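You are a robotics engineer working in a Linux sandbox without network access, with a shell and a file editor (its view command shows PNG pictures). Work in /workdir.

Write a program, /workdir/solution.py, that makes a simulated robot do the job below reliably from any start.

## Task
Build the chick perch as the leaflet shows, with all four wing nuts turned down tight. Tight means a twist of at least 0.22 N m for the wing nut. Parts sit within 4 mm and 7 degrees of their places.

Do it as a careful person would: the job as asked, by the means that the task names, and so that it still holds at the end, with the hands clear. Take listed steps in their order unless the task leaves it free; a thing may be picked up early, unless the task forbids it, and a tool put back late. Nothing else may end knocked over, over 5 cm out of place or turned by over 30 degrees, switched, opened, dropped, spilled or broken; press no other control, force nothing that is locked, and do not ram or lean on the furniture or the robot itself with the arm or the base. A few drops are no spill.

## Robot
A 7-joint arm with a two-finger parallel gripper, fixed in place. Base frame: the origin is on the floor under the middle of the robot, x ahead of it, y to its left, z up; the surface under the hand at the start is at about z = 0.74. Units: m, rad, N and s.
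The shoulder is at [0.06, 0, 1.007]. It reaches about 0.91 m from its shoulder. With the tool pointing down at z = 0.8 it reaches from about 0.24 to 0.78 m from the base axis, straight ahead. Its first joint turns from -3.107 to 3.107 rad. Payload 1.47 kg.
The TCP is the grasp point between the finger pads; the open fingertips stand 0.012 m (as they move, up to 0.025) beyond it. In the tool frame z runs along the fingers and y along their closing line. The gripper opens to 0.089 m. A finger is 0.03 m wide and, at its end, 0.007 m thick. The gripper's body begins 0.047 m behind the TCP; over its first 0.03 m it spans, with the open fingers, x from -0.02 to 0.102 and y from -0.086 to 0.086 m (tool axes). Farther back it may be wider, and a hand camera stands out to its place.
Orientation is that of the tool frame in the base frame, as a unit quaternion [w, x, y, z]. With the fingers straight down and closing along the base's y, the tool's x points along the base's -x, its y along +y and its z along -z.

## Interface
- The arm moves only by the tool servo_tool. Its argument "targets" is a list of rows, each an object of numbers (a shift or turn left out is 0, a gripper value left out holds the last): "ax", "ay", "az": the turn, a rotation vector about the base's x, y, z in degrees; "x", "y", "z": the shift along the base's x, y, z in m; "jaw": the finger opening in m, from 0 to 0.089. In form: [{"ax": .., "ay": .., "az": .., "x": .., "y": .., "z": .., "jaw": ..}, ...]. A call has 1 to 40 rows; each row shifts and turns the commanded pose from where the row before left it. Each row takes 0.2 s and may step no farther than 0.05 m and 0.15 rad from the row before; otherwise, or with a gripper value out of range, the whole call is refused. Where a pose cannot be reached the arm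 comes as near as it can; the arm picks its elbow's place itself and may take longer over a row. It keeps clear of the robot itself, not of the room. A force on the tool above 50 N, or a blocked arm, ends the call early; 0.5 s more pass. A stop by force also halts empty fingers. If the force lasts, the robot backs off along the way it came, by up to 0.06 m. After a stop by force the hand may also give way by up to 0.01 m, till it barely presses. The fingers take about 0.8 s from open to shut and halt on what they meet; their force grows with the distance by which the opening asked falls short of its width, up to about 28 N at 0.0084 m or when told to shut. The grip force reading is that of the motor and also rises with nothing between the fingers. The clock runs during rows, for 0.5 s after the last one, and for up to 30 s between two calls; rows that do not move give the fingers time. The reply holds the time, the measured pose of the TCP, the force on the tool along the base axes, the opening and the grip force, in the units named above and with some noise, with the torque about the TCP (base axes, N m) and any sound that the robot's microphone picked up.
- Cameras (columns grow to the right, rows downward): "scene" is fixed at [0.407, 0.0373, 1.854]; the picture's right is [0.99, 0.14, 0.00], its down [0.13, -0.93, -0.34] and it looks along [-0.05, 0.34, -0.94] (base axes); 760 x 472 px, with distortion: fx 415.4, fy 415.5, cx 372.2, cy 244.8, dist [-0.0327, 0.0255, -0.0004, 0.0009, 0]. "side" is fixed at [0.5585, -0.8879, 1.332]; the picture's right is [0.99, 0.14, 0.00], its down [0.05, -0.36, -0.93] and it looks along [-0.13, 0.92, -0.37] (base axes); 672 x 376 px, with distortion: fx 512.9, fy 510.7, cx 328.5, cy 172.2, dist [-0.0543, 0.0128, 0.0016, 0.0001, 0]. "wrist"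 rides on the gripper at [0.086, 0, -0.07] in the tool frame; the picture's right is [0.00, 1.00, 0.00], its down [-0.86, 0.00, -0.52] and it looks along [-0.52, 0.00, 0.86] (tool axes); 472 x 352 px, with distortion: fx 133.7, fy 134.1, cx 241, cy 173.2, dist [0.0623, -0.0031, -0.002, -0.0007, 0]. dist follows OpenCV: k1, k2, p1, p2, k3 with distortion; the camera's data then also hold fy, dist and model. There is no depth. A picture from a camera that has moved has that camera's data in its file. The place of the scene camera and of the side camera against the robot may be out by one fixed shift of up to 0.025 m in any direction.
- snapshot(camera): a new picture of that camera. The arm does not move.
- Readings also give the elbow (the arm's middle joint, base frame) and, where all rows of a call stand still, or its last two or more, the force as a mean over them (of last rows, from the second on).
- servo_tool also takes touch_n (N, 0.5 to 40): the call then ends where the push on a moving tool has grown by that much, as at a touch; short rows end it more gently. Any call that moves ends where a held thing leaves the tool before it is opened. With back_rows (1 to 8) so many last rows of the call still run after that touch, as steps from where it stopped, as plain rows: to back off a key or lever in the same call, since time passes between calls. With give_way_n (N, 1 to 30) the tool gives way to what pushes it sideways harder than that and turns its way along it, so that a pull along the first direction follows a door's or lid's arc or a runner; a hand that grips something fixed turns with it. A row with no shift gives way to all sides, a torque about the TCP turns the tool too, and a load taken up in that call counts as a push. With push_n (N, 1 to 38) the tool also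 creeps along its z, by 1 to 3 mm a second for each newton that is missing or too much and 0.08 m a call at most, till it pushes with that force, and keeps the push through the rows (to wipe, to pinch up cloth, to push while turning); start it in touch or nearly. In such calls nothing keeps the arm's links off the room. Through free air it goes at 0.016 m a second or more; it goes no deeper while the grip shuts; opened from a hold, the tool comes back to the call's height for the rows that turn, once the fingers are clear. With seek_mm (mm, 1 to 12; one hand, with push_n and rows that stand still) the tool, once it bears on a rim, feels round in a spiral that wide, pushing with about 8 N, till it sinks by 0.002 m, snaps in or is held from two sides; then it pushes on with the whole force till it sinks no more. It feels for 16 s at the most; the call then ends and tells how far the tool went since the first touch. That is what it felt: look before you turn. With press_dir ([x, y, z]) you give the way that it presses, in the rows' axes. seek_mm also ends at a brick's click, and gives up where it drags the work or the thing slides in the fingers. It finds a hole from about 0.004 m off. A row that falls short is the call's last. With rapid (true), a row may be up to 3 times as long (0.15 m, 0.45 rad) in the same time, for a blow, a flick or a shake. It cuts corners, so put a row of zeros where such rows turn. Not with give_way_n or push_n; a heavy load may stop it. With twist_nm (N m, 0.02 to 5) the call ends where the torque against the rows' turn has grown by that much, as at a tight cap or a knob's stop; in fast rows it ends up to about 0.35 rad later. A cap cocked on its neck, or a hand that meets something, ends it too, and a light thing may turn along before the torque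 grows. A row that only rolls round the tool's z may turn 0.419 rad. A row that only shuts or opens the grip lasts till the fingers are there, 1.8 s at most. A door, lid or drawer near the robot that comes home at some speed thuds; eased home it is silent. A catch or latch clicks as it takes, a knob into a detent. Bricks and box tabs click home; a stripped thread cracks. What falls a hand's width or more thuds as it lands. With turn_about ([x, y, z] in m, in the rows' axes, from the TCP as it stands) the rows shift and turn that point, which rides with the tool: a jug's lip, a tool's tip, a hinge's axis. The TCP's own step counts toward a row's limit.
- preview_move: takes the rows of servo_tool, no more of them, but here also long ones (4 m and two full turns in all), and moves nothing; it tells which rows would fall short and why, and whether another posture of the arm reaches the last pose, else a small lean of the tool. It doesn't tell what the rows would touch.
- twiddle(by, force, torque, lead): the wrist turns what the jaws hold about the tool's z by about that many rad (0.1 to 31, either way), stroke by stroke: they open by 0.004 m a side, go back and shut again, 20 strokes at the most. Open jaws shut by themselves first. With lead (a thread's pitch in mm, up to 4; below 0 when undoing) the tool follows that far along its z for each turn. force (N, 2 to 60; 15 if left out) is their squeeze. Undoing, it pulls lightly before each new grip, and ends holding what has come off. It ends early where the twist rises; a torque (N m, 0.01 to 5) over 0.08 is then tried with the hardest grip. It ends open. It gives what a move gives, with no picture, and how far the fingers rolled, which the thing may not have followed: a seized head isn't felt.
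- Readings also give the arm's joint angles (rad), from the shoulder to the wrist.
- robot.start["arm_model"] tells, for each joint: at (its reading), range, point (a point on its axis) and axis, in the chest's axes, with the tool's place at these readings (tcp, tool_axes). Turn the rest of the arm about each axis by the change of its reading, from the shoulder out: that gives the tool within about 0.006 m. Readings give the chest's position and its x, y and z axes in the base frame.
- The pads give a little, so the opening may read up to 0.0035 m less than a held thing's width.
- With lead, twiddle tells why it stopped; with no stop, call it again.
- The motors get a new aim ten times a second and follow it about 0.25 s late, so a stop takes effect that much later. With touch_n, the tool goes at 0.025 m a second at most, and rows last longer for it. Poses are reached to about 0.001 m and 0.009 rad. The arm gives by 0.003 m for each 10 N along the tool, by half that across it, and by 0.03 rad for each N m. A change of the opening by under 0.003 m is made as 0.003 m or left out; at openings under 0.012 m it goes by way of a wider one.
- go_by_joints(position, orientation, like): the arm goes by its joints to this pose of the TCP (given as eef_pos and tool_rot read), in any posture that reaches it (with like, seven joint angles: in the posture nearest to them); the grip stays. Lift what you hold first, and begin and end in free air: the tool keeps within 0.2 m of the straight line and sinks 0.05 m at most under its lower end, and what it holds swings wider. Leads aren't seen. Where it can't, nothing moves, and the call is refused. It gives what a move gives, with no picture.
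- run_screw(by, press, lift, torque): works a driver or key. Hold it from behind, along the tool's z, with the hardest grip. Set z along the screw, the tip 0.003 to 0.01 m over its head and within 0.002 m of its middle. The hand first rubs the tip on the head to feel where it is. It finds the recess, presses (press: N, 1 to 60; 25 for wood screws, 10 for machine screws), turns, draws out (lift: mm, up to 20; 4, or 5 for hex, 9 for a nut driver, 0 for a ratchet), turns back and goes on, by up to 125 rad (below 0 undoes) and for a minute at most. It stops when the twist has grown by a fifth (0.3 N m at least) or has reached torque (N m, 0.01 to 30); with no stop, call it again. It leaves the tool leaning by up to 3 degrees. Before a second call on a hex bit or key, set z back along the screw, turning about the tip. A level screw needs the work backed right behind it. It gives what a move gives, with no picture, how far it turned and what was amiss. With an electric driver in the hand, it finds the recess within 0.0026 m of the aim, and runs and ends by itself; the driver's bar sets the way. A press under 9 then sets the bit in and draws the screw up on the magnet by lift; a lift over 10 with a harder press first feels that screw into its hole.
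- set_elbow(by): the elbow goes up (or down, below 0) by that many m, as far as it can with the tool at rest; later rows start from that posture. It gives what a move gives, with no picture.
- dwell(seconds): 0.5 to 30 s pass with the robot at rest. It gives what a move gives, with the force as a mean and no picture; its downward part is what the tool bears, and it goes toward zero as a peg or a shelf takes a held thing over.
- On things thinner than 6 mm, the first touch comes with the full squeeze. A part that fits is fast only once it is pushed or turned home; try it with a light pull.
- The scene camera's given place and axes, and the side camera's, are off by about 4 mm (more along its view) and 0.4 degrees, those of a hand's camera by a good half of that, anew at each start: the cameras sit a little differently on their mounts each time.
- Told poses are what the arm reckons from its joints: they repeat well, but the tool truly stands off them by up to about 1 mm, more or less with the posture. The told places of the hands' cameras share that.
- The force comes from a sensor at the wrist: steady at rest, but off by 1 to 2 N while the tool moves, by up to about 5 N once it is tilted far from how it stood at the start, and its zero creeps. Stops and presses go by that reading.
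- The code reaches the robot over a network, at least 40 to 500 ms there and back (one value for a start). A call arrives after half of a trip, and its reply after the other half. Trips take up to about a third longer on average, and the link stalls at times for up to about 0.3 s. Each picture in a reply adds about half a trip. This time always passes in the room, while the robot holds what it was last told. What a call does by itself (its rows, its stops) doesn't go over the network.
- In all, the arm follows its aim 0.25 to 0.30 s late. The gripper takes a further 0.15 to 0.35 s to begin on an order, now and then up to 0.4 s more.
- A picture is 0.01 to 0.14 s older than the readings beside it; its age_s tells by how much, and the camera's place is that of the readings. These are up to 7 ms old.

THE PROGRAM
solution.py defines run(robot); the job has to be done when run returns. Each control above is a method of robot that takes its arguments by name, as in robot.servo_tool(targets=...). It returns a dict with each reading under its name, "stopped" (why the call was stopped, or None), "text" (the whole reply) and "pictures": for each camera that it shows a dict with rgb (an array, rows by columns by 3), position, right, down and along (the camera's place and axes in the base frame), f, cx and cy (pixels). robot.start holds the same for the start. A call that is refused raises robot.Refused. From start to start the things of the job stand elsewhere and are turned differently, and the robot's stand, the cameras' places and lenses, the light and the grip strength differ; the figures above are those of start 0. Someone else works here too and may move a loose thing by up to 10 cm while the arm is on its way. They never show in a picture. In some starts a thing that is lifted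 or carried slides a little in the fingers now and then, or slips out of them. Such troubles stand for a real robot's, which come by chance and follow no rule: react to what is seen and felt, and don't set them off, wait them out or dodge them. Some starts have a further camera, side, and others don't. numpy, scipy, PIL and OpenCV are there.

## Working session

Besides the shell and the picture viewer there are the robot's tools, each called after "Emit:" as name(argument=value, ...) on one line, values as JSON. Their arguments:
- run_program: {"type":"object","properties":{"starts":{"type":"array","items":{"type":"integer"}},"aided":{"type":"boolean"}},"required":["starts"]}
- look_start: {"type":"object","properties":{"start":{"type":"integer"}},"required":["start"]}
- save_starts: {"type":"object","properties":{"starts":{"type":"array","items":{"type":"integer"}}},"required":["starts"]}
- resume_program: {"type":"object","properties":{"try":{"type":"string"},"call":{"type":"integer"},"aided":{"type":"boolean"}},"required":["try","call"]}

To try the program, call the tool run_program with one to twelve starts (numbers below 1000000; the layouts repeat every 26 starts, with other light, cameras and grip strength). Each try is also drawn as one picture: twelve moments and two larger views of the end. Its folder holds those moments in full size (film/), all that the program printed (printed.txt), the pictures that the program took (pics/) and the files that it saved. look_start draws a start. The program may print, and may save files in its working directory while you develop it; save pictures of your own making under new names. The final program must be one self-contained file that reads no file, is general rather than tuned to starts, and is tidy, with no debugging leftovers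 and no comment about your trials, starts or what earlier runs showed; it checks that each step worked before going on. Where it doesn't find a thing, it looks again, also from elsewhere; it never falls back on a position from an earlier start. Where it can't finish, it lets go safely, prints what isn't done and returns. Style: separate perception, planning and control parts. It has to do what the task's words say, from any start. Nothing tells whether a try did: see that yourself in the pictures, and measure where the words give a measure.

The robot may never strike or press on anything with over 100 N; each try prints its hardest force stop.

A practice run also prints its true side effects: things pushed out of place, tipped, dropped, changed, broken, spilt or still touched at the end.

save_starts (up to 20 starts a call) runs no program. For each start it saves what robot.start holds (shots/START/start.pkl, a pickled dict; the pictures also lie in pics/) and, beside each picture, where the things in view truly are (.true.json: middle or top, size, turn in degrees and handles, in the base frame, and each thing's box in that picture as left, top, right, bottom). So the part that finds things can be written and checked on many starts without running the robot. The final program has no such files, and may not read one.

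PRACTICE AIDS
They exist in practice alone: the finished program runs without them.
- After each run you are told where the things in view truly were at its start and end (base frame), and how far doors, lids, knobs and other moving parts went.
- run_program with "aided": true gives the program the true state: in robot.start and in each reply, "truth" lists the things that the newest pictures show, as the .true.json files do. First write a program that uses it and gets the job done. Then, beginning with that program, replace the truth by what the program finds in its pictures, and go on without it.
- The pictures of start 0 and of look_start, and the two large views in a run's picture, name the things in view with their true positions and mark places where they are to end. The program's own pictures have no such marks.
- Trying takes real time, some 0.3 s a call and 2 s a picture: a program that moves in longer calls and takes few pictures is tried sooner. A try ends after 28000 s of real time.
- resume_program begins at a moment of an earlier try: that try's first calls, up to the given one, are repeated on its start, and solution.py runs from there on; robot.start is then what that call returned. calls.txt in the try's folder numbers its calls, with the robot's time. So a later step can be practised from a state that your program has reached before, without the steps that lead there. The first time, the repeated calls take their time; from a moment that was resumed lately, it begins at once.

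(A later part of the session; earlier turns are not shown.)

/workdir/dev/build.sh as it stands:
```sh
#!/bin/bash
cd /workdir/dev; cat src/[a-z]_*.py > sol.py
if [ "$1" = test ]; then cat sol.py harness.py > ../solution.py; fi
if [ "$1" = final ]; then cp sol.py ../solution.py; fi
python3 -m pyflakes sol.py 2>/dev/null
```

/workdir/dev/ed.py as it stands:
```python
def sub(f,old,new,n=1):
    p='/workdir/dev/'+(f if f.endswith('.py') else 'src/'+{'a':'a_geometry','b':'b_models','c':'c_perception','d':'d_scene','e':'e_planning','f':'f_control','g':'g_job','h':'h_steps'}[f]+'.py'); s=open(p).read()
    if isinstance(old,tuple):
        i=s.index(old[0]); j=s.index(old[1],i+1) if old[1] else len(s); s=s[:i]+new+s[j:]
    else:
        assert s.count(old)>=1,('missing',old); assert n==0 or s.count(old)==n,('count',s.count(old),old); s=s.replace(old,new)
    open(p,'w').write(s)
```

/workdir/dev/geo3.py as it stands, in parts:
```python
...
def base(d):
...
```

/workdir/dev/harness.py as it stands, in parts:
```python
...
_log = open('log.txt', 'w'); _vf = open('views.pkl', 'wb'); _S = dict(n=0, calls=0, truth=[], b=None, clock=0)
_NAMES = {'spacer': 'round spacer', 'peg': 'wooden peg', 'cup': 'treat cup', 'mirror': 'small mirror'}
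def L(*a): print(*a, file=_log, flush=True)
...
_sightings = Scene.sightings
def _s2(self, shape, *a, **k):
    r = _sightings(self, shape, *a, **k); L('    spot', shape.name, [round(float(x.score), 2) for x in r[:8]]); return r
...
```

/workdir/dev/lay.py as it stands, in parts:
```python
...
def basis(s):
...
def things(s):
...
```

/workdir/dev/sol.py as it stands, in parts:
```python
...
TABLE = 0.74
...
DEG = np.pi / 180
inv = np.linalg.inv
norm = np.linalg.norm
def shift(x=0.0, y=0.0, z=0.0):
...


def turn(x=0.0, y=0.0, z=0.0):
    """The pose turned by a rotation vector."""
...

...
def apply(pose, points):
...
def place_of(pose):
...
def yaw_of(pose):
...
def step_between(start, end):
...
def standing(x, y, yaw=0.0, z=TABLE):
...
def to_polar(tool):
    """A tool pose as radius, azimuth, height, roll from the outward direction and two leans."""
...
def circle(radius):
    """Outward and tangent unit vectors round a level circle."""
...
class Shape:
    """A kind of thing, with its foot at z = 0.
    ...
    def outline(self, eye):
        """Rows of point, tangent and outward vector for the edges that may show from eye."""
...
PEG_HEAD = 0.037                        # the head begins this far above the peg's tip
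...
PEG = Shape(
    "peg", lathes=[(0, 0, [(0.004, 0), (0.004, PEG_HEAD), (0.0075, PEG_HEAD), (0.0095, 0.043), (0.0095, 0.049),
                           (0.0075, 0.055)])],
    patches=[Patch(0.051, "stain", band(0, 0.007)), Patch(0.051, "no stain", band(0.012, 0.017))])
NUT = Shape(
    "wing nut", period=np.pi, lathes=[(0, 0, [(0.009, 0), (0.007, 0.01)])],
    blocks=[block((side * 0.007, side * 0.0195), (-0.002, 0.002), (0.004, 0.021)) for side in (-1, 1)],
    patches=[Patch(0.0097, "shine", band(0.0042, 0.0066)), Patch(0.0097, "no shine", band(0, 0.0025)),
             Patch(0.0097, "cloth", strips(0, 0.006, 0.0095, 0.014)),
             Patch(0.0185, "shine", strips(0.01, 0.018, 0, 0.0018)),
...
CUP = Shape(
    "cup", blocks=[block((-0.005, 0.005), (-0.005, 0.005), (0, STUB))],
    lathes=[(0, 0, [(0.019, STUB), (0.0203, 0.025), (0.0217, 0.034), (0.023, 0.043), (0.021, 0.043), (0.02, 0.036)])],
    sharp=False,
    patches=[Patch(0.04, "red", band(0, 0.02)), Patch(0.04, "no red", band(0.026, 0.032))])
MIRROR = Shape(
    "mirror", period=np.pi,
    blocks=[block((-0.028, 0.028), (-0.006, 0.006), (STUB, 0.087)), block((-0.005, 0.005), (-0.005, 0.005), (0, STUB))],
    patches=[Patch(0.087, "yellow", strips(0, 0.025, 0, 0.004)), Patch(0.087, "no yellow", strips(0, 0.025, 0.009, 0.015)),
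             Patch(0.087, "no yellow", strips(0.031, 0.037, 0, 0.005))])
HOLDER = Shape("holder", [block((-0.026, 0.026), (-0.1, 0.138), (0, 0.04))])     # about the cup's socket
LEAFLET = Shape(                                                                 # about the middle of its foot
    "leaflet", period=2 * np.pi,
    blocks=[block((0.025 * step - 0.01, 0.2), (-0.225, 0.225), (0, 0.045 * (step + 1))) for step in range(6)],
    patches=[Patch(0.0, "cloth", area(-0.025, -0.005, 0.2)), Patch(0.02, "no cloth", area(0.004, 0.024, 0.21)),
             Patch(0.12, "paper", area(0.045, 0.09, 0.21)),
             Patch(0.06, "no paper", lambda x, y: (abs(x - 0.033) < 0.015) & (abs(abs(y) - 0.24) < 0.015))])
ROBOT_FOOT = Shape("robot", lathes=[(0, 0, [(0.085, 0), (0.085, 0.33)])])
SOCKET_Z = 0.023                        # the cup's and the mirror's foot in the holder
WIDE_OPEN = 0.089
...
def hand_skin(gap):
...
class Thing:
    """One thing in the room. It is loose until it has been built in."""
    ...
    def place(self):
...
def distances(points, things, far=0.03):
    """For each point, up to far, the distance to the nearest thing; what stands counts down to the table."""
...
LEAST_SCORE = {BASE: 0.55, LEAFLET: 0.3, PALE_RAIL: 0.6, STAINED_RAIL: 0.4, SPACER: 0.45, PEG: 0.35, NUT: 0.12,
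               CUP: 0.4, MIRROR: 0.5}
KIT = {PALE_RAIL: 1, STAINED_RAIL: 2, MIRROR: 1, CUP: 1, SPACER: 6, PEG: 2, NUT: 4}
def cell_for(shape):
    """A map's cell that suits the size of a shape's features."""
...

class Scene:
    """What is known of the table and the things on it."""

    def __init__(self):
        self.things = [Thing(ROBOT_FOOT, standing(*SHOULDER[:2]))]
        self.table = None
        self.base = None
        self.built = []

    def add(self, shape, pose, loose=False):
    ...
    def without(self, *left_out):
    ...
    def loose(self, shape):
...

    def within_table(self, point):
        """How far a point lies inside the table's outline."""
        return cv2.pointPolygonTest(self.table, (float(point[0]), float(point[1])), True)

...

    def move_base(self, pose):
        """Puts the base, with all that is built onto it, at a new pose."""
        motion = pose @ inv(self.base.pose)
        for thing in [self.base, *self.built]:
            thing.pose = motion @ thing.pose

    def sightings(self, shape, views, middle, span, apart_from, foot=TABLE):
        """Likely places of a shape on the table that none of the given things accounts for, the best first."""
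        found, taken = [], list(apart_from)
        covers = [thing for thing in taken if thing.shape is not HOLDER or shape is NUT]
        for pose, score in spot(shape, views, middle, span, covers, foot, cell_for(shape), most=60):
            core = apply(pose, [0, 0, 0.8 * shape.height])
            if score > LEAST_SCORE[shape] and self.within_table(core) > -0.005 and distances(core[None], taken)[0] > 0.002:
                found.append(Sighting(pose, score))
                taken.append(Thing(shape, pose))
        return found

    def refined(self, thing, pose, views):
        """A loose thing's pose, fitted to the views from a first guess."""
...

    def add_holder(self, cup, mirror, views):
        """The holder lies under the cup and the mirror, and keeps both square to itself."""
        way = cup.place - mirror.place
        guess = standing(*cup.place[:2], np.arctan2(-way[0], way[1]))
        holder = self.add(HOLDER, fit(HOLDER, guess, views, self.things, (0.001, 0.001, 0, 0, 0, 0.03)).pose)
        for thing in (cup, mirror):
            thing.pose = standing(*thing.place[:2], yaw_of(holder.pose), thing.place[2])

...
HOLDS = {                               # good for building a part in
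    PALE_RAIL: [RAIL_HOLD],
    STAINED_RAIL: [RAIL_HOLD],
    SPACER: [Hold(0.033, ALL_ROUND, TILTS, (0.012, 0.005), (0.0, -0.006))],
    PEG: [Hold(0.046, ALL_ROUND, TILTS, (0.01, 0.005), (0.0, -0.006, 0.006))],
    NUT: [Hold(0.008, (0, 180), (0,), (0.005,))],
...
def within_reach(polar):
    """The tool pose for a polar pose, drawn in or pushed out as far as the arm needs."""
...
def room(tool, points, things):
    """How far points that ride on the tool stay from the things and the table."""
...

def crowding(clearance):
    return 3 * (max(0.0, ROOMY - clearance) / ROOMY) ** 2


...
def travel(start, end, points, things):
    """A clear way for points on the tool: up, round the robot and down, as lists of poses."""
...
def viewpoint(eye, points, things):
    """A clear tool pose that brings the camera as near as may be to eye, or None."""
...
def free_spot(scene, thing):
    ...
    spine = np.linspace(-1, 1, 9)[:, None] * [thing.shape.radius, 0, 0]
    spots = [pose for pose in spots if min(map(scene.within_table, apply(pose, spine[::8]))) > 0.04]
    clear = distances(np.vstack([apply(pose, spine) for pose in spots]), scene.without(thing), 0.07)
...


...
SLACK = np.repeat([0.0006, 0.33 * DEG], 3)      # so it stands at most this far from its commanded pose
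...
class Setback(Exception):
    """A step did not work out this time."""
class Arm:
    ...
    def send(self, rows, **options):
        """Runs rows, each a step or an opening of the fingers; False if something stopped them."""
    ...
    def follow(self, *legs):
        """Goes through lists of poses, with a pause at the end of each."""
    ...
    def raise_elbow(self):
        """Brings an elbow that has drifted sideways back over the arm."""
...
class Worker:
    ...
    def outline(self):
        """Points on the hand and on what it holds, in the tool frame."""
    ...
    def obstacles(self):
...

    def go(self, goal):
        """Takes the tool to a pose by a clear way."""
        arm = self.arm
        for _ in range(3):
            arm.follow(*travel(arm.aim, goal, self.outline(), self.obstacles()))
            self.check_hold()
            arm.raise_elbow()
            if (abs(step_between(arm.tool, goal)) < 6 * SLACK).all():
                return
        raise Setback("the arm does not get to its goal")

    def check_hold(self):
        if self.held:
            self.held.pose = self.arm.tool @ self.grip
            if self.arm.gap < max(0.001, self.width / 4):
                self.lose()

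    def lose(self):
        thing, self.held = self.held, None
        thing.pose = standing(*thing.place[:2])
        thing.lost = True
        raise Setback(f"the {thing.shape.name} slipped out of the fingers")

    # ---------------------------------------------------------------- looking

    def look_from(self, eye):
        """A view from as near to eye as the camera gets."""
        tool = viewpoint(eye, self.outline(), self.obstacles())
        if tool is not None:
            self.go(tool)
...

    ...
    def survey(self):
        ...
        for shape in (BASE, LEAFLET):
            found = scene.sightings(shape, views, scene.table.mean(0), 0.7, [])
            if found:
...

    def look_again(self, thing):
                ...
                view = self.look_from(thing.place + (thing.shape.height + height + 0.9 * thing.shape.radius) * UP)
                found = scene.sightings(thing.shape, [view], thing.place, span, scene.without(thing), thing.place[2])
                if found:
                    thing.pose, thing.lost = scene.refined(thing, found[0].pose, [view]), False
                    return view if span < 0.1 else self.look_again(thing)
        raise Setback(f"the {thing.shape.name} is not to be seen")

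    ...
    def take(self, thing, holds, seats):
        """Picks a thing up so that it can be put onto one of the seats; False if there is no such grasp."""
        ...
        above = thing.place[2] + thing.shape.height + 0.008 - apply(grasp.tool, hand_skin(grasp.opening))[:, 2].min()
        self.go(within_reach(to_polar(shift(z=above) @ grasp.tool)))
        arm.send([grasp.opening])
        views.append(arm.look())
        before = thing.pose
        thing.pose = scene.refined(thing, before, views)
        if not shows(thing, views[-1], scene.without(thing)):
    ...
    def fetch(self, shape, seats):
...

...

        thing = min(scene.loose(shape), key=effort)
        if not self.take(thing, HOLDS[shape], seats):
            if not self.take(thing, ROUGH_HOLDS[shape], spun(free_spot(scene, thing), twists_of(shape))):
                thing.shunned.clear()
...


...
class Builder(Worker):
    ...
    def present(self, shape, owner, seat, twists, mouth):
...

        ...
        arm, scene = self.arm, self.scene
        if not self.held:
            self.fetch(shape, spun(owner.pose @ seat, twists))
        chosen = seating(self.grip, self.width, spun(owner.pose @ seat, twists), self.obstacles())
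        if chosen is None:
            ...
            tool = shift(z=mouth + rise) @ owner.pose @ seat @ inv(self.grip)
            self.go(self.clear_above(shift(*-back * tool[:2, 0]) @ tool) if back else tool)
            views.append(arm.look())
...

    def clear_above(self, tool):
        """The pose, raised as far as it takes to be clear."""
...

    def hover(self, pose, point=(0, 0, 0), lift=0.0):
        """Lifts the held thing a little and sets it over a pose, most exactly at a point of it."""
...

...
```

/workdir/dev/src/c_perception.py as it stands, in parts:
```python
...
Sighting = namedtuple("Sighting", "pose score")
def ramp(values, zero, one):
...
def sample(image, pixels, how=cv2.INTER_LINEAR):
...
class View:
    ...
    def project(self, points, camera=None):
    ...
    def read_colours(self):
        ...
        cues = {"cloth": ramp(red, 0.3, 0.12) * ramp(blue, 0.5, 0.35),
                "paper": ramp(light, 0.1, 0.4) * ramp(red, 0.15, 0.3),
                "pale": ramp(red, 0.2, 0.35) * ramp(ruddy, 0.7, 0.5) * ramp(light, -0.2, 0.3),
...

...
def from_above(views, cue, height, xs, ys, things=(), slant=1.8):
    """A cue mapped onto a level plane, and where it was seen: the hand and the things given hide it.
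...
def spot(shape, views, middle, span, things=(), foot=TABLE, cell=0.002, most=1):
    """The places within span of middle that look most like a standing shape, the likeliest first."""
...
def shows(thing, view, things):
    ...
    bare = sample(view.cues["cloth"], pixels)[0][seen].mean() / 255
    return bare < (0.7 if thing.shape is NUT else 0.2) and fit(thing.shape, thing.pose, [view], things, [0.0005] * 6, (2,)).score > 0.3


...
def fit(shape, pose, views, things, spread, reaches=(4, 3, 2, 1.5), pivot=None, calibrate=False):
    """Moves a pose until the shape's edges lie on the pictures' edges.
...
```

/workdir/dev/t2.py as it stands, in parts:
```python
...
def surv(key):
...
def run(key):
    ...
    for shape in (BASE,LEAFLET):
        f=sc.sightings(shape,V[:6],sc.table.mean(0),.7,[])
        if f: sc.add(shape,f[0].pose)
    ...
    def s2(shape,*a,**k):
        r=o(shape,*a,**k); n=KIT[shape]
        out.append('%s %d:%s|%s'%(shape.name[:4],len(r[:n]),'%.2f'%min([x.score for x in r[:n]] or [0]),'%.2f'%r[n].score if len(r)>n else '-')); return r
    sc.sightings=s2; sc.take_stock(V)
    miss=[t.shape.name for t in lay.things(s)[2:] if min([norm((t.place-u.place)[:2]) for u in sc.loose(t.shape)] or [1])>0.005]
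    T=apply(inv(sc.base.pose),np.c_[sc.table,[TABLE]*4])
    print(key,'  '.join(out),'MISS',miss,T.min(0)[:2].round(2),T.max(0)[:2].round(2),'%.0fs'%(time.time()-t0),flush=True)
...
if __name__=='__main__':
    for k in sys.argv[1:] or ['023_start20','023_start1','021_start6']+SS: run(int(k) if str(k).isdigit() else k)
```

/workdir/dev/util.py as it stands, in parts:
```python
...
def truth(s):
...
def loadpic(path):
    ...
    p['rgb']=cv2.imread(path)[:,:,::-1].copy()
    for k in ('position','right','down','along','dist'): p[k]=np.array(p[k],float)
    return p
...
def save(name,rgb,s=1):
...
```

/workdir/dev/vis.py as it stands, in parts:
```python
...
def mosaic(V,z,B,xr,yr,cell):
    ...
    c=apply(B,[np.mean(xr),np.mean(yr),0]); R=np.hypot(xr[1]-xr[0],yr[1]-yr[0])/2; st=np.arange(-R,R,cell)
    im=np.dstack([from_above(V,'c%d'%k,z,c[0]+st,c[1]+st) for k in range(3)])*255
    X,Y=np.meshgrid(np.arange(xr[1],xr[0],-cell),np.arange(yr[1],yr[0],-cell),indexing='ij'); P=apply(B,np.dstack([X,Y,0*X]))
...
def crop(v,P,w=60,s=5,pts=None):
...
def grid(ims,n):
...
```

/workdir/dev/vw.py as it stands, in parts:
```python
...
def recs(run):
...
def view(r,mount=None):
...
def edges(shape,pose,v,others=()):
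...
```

```bash
cd /workdir/dev; python3 - <<'E'
from vw import *
from util import truth
print([t for t in truth(2) if t['name']=='wooden peg'][0])
ims=[]
for run in ('021','023_start1'):
    R=recs(run)
    for r in R:
        v=None
        for n,p,l in r['things']:
            if n=='peg':
                if r['held'] and r['held'][0]=='peg' and l and norm(place_of(r['tool']@r['held'][1])-place_of(p))<.02: p=r['tool']@r['held'][1]
                c=apply(p,[0,0,.03]); cam=np.array(r['pic']['position']); d=c-cam
                if norm(d)<.14 and abs(d[2])/norm(d)<.8 and (l or len(ims)%3==0):
                    v=v or view(r); u=v.project(c)
                    if 30<u[0]<440 and 30<u[1]<240 and sample(v.free,u[None,None],0)[0,0]:
                        w=int(134*.085/norm(d)); ims.append(cv2.resize(crop(v,c,w,4,edges(PEG,p,v)),(280,280)))
print(len(ims)); save('a',grid(ims[:15],5))
E
```

```text
{'name': 'wooden peg', 'centre': [0.707, 0.139, 0.767], 'size': [0.019, 0.019, 0.055], 'yaw': -46.0, 'tilt': 0, 'foot_top_z': [0.74, 0.795], 'box': [183, 242, 191, 257]}
6
```

View /workdir/v/a.png

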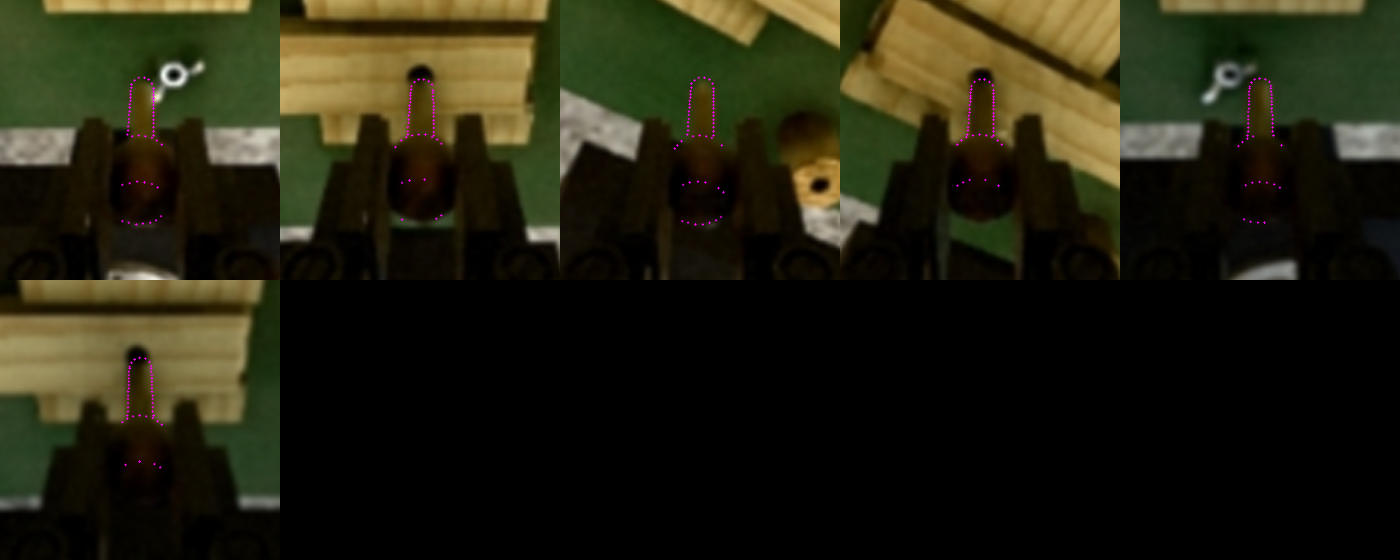

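```bash
cd /workdir/dev; cat > t3.py <<'E'
from vw import *
import t2
cases=[]
for run in ('021','023_start1','023_start20'):
    R=recs(run); k=next(i for i,r in enumerate(R) if any(l for _,_,l in r['things'])); m=R[k]['mount']
    for n,p,l in R[k]['things']:
        if n=='peg':
            vs=[view(r,m) for r in R[6:k+8] if norm(np.array(r['pic']['position'])-place_of(p))<.33 and (r['held'] is None or r['held'][0]!='peg') and (not any(l for _,_,l in r['things']) or any(nn=='peg' and ll and norm(place_of(pp)-place_of(p))<.01 for nn,pp,ll in r['things']))]
            cases.append((p,vs))
    for r in R[k:]:
        for n,p,l in r['things']:
            if n=='peg' and l and not r['held'] and norm(np.array(r['pic']['position'])-place_of(p))<.2: cases.append((p,[view(r)]))
print(len(cases))
def test(name,prof,sharp=False):
    S=Shape('p',lathes=[(0,0,prof)],sharp=sharp); print(name,np.round([fit(S,p,vs,[],(.002,.002,.0003,0,0,0)).score for p,vs in cases],2))
test('old',PEG.lathes[0][2],True); test('old smooth',PEG.lathes[0][2])
for a,zc,b in ((.0095,.0455,.0095),(.0095,.046,.009),(.009,.046,.009),(.0095,.044,.011),(.0095,.043,.012),(.0095,.047,.008)):
    zs=np.r_[.037,zc-b*.4,zc,zc+b*.45,zc+b*.8,zc+b*.98]; zs[0]=max(zs[0],zc-b*.92)
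    test((a,zc,b),[(.0037,0),(.0037,zs[0])]+[(a*np.sqrt(1-((z-zc)/b)**2),z) for z in zs])
ims=[]
for p,vs in cases:
    for v in vs:
        c=apply(p,[0,0,.035]); d=c-place_of(v.camera); u=v.project(c)
        if norm(d)<.2 and 30<u[0]<440 and 30<u[1]<250 and norm(d[:2])>.05: ims.append(cv2.resize(crop(v,c,int(134*.09/norm(d)),5),(230,230)))
save('a',grid(ims[:12],6))
E
python3 t3.py
```

```text
18
old [0.61 0.57 0.44 0.73 0.18 0.52 0.49 0.27 0.37 0.34 0.39 0.46 0.26 0.43
 0.43 0.2  0.49 0.16]
old smooth [0.71 0.59 0.73 0.84 0.18 0.77 0.53 0.27 0.45 0.37 0.66 0.52 0.3  0.69
 0.52 0.22 0.63 0.12]
(0.0095, 0.0455, 0.0095) [0.54 0.43 0.64 0.56 0.2  0.66 0.28 0.17 0.39 0.32 0.52 0.41 0.37 0.54
 0.35 0.37 0.54 0.14]
(0.0095, 0.046, 0.009) [0.54 0.4  0.71 0.52 0.13 0.66 0.3  0.15 0.4  0.32 0.53 0.45 0.37 0.6
 0.34 0.34 0.52 0.13]
(0.009, 0.046, 0.009) [0.46 0.33 0.5  0.61 0.09 0.45 0.34 0.15 0.36 0.29 0.43 0.39 0.35 0.48
 0.31 0.35 0.42 0.11]
(0.0095, 0.044, 0.011) [0.59 0.48 0.55 0.7  0.25 0.64 0.41 0.29 0.37 0.33 0.48 0.45 0.39 0.55
 0.35 0.39 0.53 0.1 ]
(0.0095, 0.043, 0.012) [0.55 0.45 0.56 0.72 0.36 0.61 0.44 0.31 0.38 0.32 0.47 0.48 0.47 0.55
 0.35 0.43 0.51 0.12]
(0.0095, 0.047, 0.008) [0.57 0.37 0.7  0.68 0.09 0.71 0.29 0.13 0.47 0.3  0.55 0.48 0.39 0.6
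 0.33 0.36 0.51 0.14]
```

View /workdir/v/a.png

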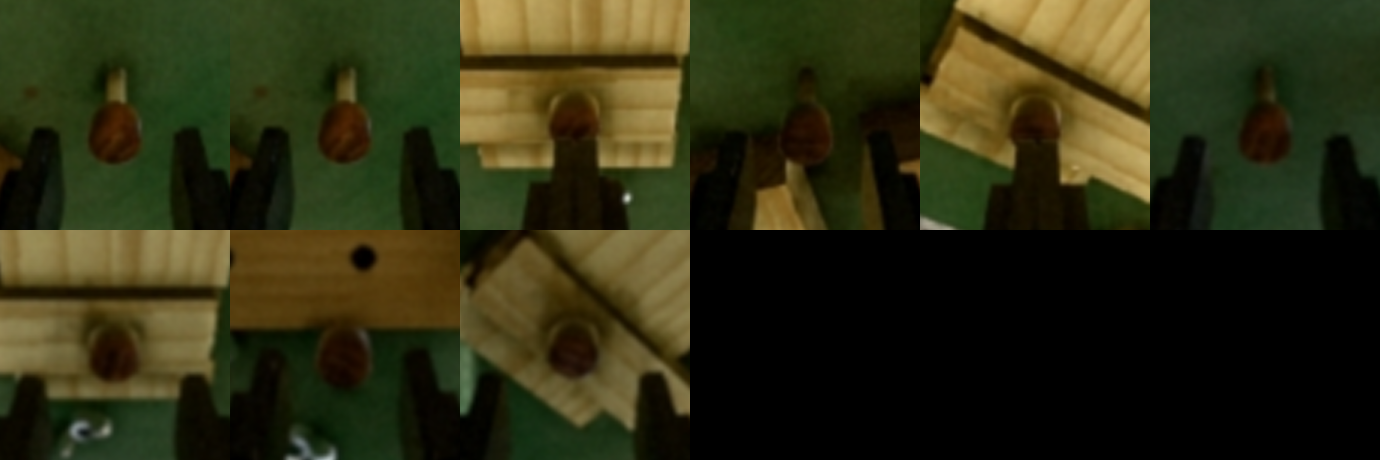

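```bash
cd /workdir/dev; cat > e1.py <<'E'
from ed import sub
sub('b','''    "peg", lathes=[(0, 0, [(0.004, 0), (0.004, PEG_HEAD), (0.0075, PEG_HEAD), (0.0095, 0.043), (0.0095, 0.049),
                           (0.0075, 0.055)])],
''','''    "peg", sharp=False,
    lathes=[(0, 0, [(0.0038, 0), (0.0038, PEG_HEAD), (0.0075, PEG_HEAD), (0.0095, 0.043), (0.0095, 0.049), (0.0075, 0.055)])],
''')
sub('d',('    def sightings','    def add_holder'),'''    def sightings(self, shape, views, middle, span, apart_from, most=1):
        """Poses of a shape on the table that none of the given things accounts for, the likeliest first."""
        found, taken = [], list(apart_from)
        foot = TABLE + SOCKET_Z * (shape in (CUP, MIRROR))
        rough = (LEAFLET, ROBOT_FOOT) if shape is NUT else (LEAFLET, ROBOT_FOOT, HOLDER)
        covers = [thing for thing in taken if thing.shape not in rough]
        for pose, score in spot(shape, views, middle, span, covers, foot, cell_for(shape), most=60):
            core = apply(pose, [0, 0, 0.8 * shape.height])
            if score > LEAST_SCORE[shape] and self.within_table(core) > -0.005 and distances(core[None], taken)[0] > 0.002:
                pose, match = refined(shape, pose, views, apart_from) if shape in KIT else (pose, 1)
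                if match > LEAST_MATCH:
                    found.append(Sighting(pose, score * match))
                    taken.append(Thing(shape, pose))
            if len(found) > most + 2:
                break
        return sorted(found, key=lambda sighting: -sighting.score)[:most]

    def take_stock(self, views):
        """Finds the parts of the kit."""
        for shape, count in KIT.items():
            middle, span = self.table.mean(0), 0.7
            if shape is CUP and self.loose(MIRROR):
                middle, span = self.loose(MIRROR)[0].place, 0.1
            for pose, _ in self.sightings(shape, views, middle, span, self.things, count):
                self.add(shape, pose, loose=True)
            if shape is CUP and self.loose(CUP) and self.loose(MIRROR):
                self.add_holder(self.loose(CUP)[0], self.loose(MIRROR)[0], views)

''')
sub('d','''class Scene:''','''def refined(shape, pose, views, things):
    """A sighting of a thing at rest, fitted to the views from a first guess."""
    spread = (0.004, 0.004, 0.0005, 0, 0, min(0.15, 0.004 / shape.radius) * (shape.period > 0))
    return fit(shape, pose, views, things, spread)


class Scene:''')
sub('d','KIT = {','LEAST_MATCH = 0.2\nKIT = {')
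sub('c','''    return bare < (0.7 if thing.shape is NUT else 0.2) and fit''','''    return (bare < 0.2 or thing.shape is NUT) and fit''')
sub('g',('    def go(self, goal):','    def check_hold'),'''    def go(self, goal):
        """Takes the tool to a pose by a clear way."""
        arm = self.arm
        for _ in range(3):
            free = arm.follow(*travel(arm.aim, goal, self.outline(), self.obstacles()))
            self.check_hold()
            if not free:
                break
            arm.raise_elbow()
            if (abs(step_between(arm.tool, goal)) < 6 * SLACK).all():
                return
        raise Setback("the arm does not get to its goal")

    def open_to(self, opening):
        """Sets the empty fingers, after rising to where they have room for it."""
        arm = self.arm
        if abs(opening - arm.gap) > 0.003:
            sweep = np.vstack([hand_skin(round(gap, 3)) for gap in np.linspace(arm.gap, opening, 3)])
            tool = clear_above(arm.aim, sweep, self.obstacles())
            if tool[2, 3] > arm.aim[2, 3] + 0.005:
                arm.follow([tool])
            arm.send([opening])

''')
sub('g',('    def clear_above','    def hover'),'')
sub('g','self.go(self.clear_above(shift(*-back * tool[:2, 0]) @ tool) if back else tool)','self.go(clear_above(shift(*-back * tool[:2, 0]) @ tool, self.outline(), self.obstacles()) if back else tool)')
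sub('e','def crowding','''def clear_above(tool, points, things):
    """The tool pose, raised as far as it takes for the points on it to be clear."""
    for rise in np.arange(0, 0.2, 0.01):
        raised = within_reach(to_polar(shift(z=rise) @ tool))
        if room(raised, points, things) > 0.01:
            break
    return raised


def crowding''')
sub('g','''        tool = viewpoint(eye''','''        if not self.held:
            self.open_to(WIDE_OPEN)
        tool = viewpoint(eye''')
sub('g','''                found = scene.sightings(thing.shape, [view], thing.place, span, scene.without(thing), thing.place[2])
                if found:
                    thing.pose, thing.lost = scene.refined(thing, found[0].pose, [view]), False
''','''                found = scene.sightings(thing.shape, [view], thing.place, span, scene.without(thing))
                if found:
                    pose = found[0].pose
                    if thing.shape in (CUP, MIRROR):        # these keep the way they face in the holder
                        pose = standing(*place_of(pose)[:2], yaw_of(thing.pose), pose[2, 3])
                    thing.pose, thing.lost = pose, False
''')
sub('g','''        self.go(within_reach(to_polar(shift(z=above) @ grasp.tool)))
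        arm.send([grasp.opening])
''','''        self.open_to(grasp.opening)
        self.go(within_reach(to_polar(shift(z=above) @ grasp.tool)))
''')
sub('g','thing.pose = scene.refined(thing, before, views)','thing.pose = refined(thing.shape, before, views, scene.without(thing)).pose')
sub('g','''        if not self.take(thing, HOLDS[shape], seats):
            if not self.take(thing, ROUGH''','''        if not self.take(thing, HOLDS[shape], seats):
            if not self.take(thing, ROUGH''')
E
python3 e1.py; ./build.sh; sed -i "s/r=o(shape,\*a,\*\*k); n=KIT\[shape\]/n=KIT[shape]; r=o(shape,*a[:4],n+1)/; s/else '-')); return r/else '-')); return r[:n]/" t2.py;  (python3 t2.py 023_start20 023_start1 021_start6 6 0 11 19 > /tmp/a.txt & python3 t2.py 28 35 44 65 76 101 121 > /tmp/b.txt; wait); cat /tmp/a.txt /tmp/b.txt
```

```text
023_start20 pale 1:0.75|-  stai 2:0.49|-  mirr 1:0.50|-  cup 1:0.22|-  spac 6:0.42|-  peg 2:0.43|0.25  wing 4:0.07|- MISS [] [-0.23 -0.62] [0.51 0.62] 23s
023_start1 pale 1:0.86|-  stai 2:0.65|-  mirr 1:0.33|-  cup 1:0.42|-  spac 6:0.56|-  peg 2:0.28|0.16  wing 4:0.12|0.04 MISS [] [-0.23 -0.62] [0.49 0.61] 26s
021_start6 pale 1:0.96|-  stai 2:0.74|-  mirr 1:0.46|-  cup 1:0.48|-  spac 6:0.69|-  peg 2:0.58|0.24  wing 4:0.14|- MISS [] [-0.22 -0.62] [0.5  0.62] 25s
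6 pale 1:0.94|-  stai 2:0.67|-  mirr 1:0.40|-  cup 1:0.42|-  spac 6:0.66|-  peg 2:0.67|0.22  wing 4:0.19|- MISS [] [-0.23 -0.62] [0.49 0.62] 21s
0 pale 1:0.96|-  stai 2:0.76|-  mirr 1:0.51|-  cup 1:0.40|-  spac 6:0.52|-  peg 2:0.53|0.26  wing 4:0.14|- MISS ['peg'] [-0.23 -0.62] [0.51 0.63] 20s
11 pale 1:0.93|-  stai 2:0.69|-  mirr 1:0.44|-  cup 1:0.34|-  spac 6:0.62|-  peg 2:0.45|0.18  wing 4:0.15|- MISS [] [-0.22 -0.62] [0.5  0.57] 21s
19 pale 1:0.92|-  stai 2:0.73|-  mirr 1:0.34|-  cup 1:0.43|-  spac 6:0.69|-  peg 2:0.62|0.20  wing 4:0.26|- MISS [] [-0.23 -0.61] [0.49 0.62] 21s
28 pale 1:0.95|-  stai 2:0.68|-  mirr 1:0.45|-  cup 1:0.32|-  spac 6:0.64|-  peg 2:0.38|0.20  wing 4:0.21|0.03 MISS [] [-0.23 -0.63] [0.49 0.61] 24s
35 pale 1:0.92|-  stai 2:0.56|-  mirr 1:0.42|-  cup 1:0.49|-  spac 6:0.55|-  peg 2:0.54|0.16  wing 4:0.20|- MISS [] [-0.42 -0.71] [0.57 0.64] 21s
44 pale 1:0.13|-  stai 2:0.54|-  mirr 1:0.46|-  cup 1:0.42|-  spac 6:0.73|-  peg 2:0.56|0.20  wing 4:0.23|- MISS ['pale rail'] [-0.23 -0.63] [0.5  0.62] 22s
65 pale 1:0.92|-  stai 2:0.71|-  mirr 1:0.50|-  cup 1:0.50|-  spac 5:0.55|-  peg 2:0.30|0.19  wing 3:0.22|- MISS ['spacer'] [-0.23 -0.62] [0.43 0.62] 21s
76 pale 1:0.83|-  stai 2:0.74|-  mirr 1:0.38|-  cup 1:0.31|-  spac 6:0.35|-  peg 2:0.35|0.19  wing 4:0.11|- MISS [] [-0.22 -0.62] [0.5  0.62] 20s
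101 pale 0:0.00|-  stai 2:0.52|-  mirr 1:0.50|-  cup 1:0.56|-  spac 6:0.68|-  peg 2:0.73|0.18  wing 4:0.19|- MISS ['pale rail'] [-0.22 -0.63] [0.49 0.56] 21s
121 pale 1:0.90|-  stai 2:0.78|-  mirr 1:0.46|-  cup 1:0.35|-  spac 6:0.64|-  peg 2:0.74|0.24  wing 4:0.21|- MISS [] [-0.23 -0.63] [0.5  0.54] 21s
```

```bash
cd /workdir/dev; cat > t4.py <<'E'
from vw import *
import t2,lay
ims=[]
for k in sys.argv[1:]:
    sc,V=t2.run(int(k) if k.isdigit() else k); B=sc.base.pose
    im=mosaic(V,TABLE+.02,B,(-.4,.55),(-.7,.7),.002).copy()
    def px(P): q=apply(inv(B),P); return np.stack([(.7-q[...,1])/.002,(.55-q[...,0])/.002],-1).round().astype(np.int32)
    cv2.polylines(im,[px(np.c_[sc.table,[TABLE]*4])],True,(255,0,255))
    for t in sc.things: cv2.polylines(im,[cv2.convexHull(px(apply(t.pose,t.shape.skin)))],True,(0,255,255))
    for v in V: cv2.circle(im,tuple(px(place_of(v.camera))),2,(255,255,0))
    ims.append(im)
save('a',grid(ims,2))
E
python3 t4.py 44 101 65 35 >/dev/null
```

```text
Traceback (most recent call last):
  File "/workdir/dev/t4.py", line 12, in <module>
    save('a',grid(ims,2))
    ~~~~^^^^^^^^^^^^^^^^^
  File "/workdir/dev/util.py", line 36, in save
    cv2.imwrite('/workdir/v/'+name+'.png',rgb[:,:,::-1])
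                                          ~~~^^^^^^^^^^
IndexError: too many indices for array: array is 2-dimensional, but 3 were indexed
```

View /workdir/v/a.png

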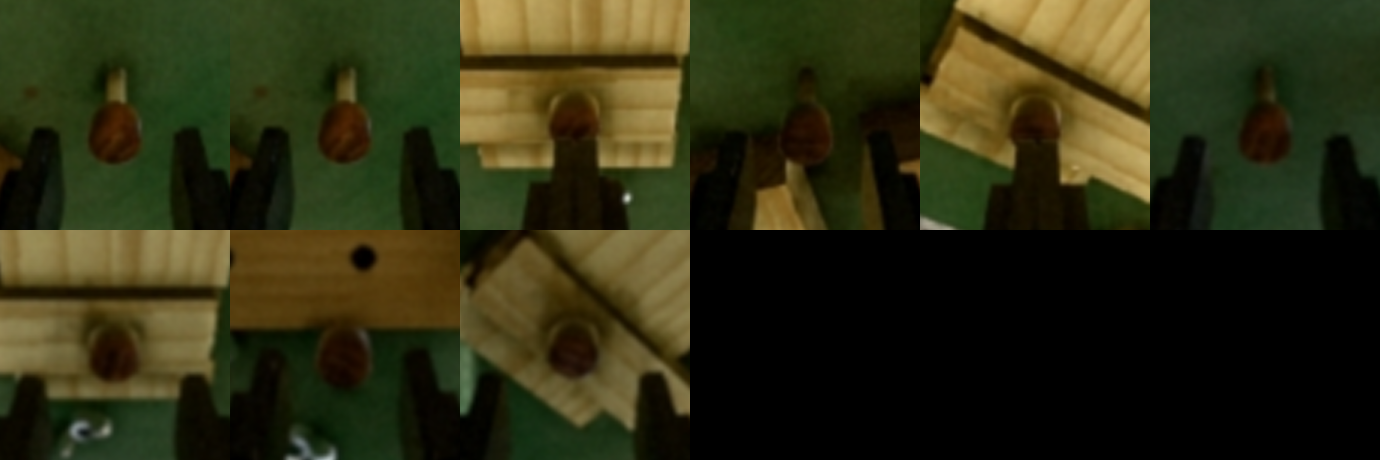

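```bash
cd /workdir/dev; sed -i 's/c\[1\]+st) for k/c[1]+st)[0] for k/' vis.py; python3 t4.py 44 101 65 35 >/dev/null
```

```text
(no output)
```

View /workdir/v/a.png

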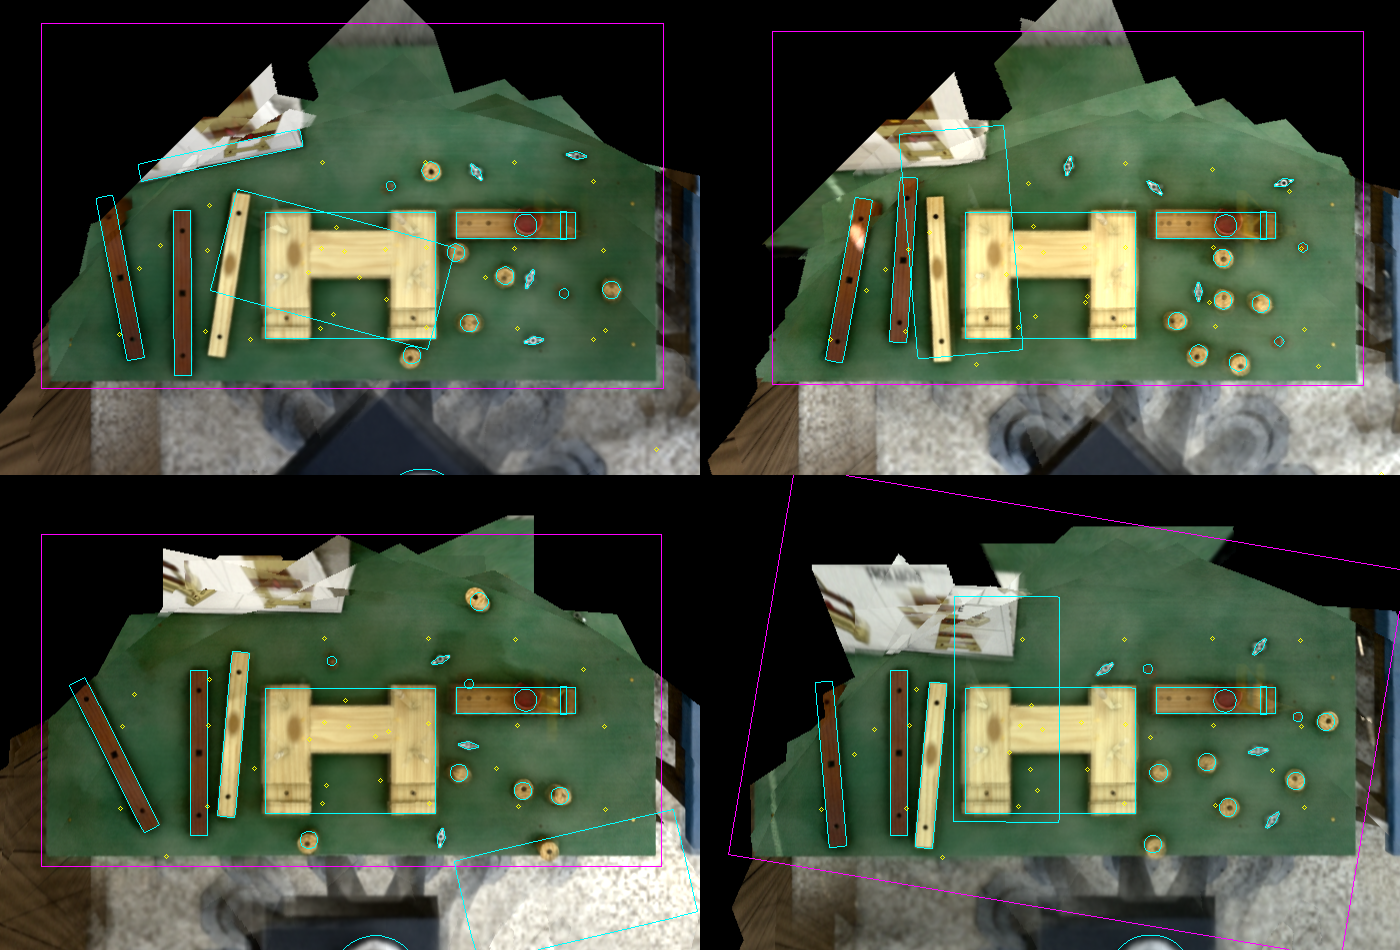

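```bash
cd /workdir/dev; cat > t5.py <<'E'
from vw import *
import t2,lay
for k in ['023_start20','023_start1','021_start6']+SS:
    V,s=t2.surv(k); B=lay.basis(s); out=[]
    for P in ([.04,0,.038],[.31,.25,.07]):
        c=[]
        for v in V[:6]:
            log=np.log(v.image+4); col=np.dstack([log[...,0]-log[...,1],log[...,2]-log[...,1],log[...,1]])
            g=(col[...,0]<-.15)&(col[...,1]<-.08)&(v.image[...,1]>20)&(v.free>0); col=col-np.median(col[g],0)
            Q=apply(B,P+np.random.uniform(-1,1,(200,3))*[.02,.06,0]); u=v.project(Q)[None]; ok=sample(v.free,u,0)[0]>0
            c+=list(sample(col,u)[0][ok])
        out.append(np.percentile(c,[20,80],axis=0).T.round(2).tolist() if c else None)
    print(k,out)
E
python3 t5.py
```

```text
023_start20 [[[0.62, 0.68], [0.06, 0.17], [0.79, 0.91]], [[0.53, 0.58], [0.36, 0.5], [0.66, 0.96]]]
023_start1 [[[0.5, 0.53], [0.1, 0.21], [0.79, 0.95]], [[0.41, 0.43], [0.49, 0.55], [0.64, 0.83]]]
021_start6 [[[0.45, 0.47], [0.17, 0.3], [0.76, 0.91]], [[0.37, 0.38], [0.58, 0.66], [0.69, 0.86]]]
6 [[[0.43, 0.45], [0.19, 0.3], [0.76, 0.92]], [[0.36, 0.37], [0.56, 0.66], [0.71, 0.89]]]
0 [[[0.44, 0.47], [0.06, 0.17], [0.71, 0.85]], [[0.36, 0.36], [0.53, 0.53], [0.88, 0.88]]]
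11 [[[0.44, 0.47], [0.17, 0.25], [0.77, 0.85]], [[0.35, 0.36], [0.69, 0.7], [0.62, 0.84]]]
19 [[[0.39, 0.41], [0.05, 0.12], [0.75, 0.89]], [[0.31, 0.34], [0.25, 0.44], [0.47, 0.8]]]
28 [[[0.44, 0.47], [0.1, 0.17], [0.7, 0.81]], [[0.37, 0.38], [0.54, 0.56], [0.69, 0.75]]]
35 [[[0.4, 0.43], [-0.04, -0.01], [0.73, 0.85]], [[0.31, 0.32], [0.28, 0.28], [0.67, 0.75]]]
44 [[[0.42, 0.45], [-0.04, -0.0], [0.73, 0.82]], [[0.38, 0.4], [0.27, 0.3], [0.75, 0.82]]]
65 [[[0.45, 0.49], [0.02, 0.07], [0.79, 0.92]], [[0.37, 0.37], [0.37, 0.37], [0.95, 0.95]]]
76 [[[0.54, 0.59], [-0.0, 0.04], [0.78, 0.91]], [[0.45, 0.48], [0.36, 0.39], [0.9, 1.04]]]
101 [[[0.38, 0.41], [-0.06, -0.02], [0.63, 0.74]], [[0.32, 0.34], [0.24, 0.3], [0.48, 0.68]]]
121 [[[0.48, 0.51], [0.01, 0.08], [0.72, 0.83]], [[0.43, 0.44], [0.14, 0.2], [-1.45, -1.29]]]
```

```bash
cd /workdir/dev; cat > e1.py <<'E'
from ed import sub
sub('c','''"paper": ramp(light, 0.1, 0.4) * ramp(red, 0.15, 0.3),''','''"paper": ramp(light, 0.1, 0.4) * ramp(red, 0.15, 0.3) * ramp(blue - red, -0.35, -0.15),''')
sub('d',('    def within_table','    def move_base'),'''    def within_table(self, points):
        """How far points lie inside the table's outline."""
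        frame, half = self.table
        return (half - abs(apply(inv(frame), points)[..., :2])).min(-1)

    @property
    def middle(self):
        return place_of(self.table[0])

    def trace_table(self, views):
        """The table is the least rectangle round the largest stretch of cloth, taken across what lies on it."""
        steps = np.arange(-1.1, 1.1, 0.008)
        cloth = ndimage.binary_opening(from_above(views, "cloth", TABLE, steps, steps)[0] > 0.5, iterations=2)
        labels, _ = ndimage.label(ndimage.binary_dilation(cloth, iterations=8))
        rows, columns = np.nonzero(cloth & (labels == np.argmax(np.bincount(labels.ravel(), cloth.ravel()))))
        points = np.stack([steps[columns], steps[rows]], 1)
        boxes = {yaw: np.percentile(points @ turn(z=yaw)[:2, :2], [0.4, 99.6], axis=0) for yaw in np.arange(90) * DEG}
        yaw = min(boxes, key=lambda yaw: np.ptp(boxes[yaw], axis=0).prod())
        self.table = turn(z=yaw) @ standing(*boxes[yaw].mean(0)), np.ptp(boxes[yaw], axis=0) / 2

''')
sub('d','''            if score > LEAST_SCORE[shape] and self.within_table(core) > -0.005 and distances(core[None], taken)[0] > 0.002:
''','''            on_table = self.within_table(apply(pose, shape.core)).min() > -0.03
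            if score > LEAST_SCORE[shape] and on_table and distances(core[None], taken)[0] > 0.002:
''')
sub('d','self.table.mean(0)','self.middle')
sub('g','scene.table.mean(0), 0.7, [])','scene.middle, 0.7, scene.things)')
sub('e','min(map(scene.within_table, apply(pose, spine[::8]))) > 0.04','scene.within_table(apply(pose, spine)).min() > 0.04')
sub('t2.py','sc.table.mean(0),.7,[])','sc.middle,.7,sc.things)')
sub('t2.py','''    T=apply(inv(sc.base.pose),np.c_[sc.table,[TABLE]*4])''','''    T=apply(inv(sc.base.pose)@sc.table[0],np.c_[sc.table[1]*[[1,1],[1,-1],[-1,-1],[-1,1]],[0]*4]); lf=inv(sc.base.pose)@sc.things[2].pose; out.append('leaf %s %.0f'%(place_of(lf)[:2].round(2),yaw_of(lf)/DEG) if sc.things[2].shape is LEAFLET else 'NOLEAF')''')
sub('t4.py','np.c_[sc.table,[TABLE]*4]','apply(sc.table[0],np.c_[sc.table[1]*[[1,1],[1,-1],[-1,-1],[-1,1]],[0]*4])')
E
python3 e1.py; ./build.sh;  (python3 t2.py 023_start20 023_start1 021_start6 6 0 11 19 > /tmp/a.txt & python3 t2.py 28 35 44 65 76 101 121 > /tmp/b.txt; wait); cat /tmp/a.txt /tmp/b.txt | sed -E 's/ pale.*(leaf|NOLEAF)/ \1/'
```

```text
023_start20 leaf [0.22 0.27] -0 MISS [] [-0.23 -0.63] [0.51 0.63] 20s
023_start1 leaf [0.25 0.22] 3 MISS [] [-0.23 -0.62] [0.5  0.62] 26s
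021_start6 leaf [0.26 0.25] 0 MISS [] [-0.23 -0.62] [0.5  0.62] 25s
6 NOLEAF MISS [] [-0.23 -0.62] [0.48 0.62] 18s
0 NOLEAF MISS ['peg'] [-0.23 -0.62] [0.51 0.63] 17s
11 NOLEAF MISS [] [-0.23 -0.63] [0.5  0.55] 17s
19 leaf [0.21 0.28] -7 MISS [] [-0.23 -0.62] [0.49 0.62] 16s
28 NOLEAF MISS [] [-0.22 -0.62] [0.48 0.6 ] 20s
35 NOLEAF MISS [] [-0.26 -0.63] [0.46 0.61] 22s
44 NOLEAF MISS [] [-0.22 -0.62] [0.5 0.6] 22s
65 NOLEAF MISS [] [-0.22 -0.61] [0.42 0.62] 18s
76 NOLEAF MISS [] [-0.23 -0.63] [0.49 0.62] 17s
101 NOLEAF MISS [] [-0.23 -0.63] [0.49 0.54] 16s
121 NOLEAF MISS [] [-0.23 -0.62] [0.49 0.52] 16s
```

```bash
cd /workdir/dev; sed -i "s/def _s2(self, shape, \*a, \*\*k):/def _s2(self, shape, *a, **k):/" harness.py; ./build.sh test; python3 -c "import ast;ast.parse(open('../solution.py').read())"
```

```text
(no output)
```

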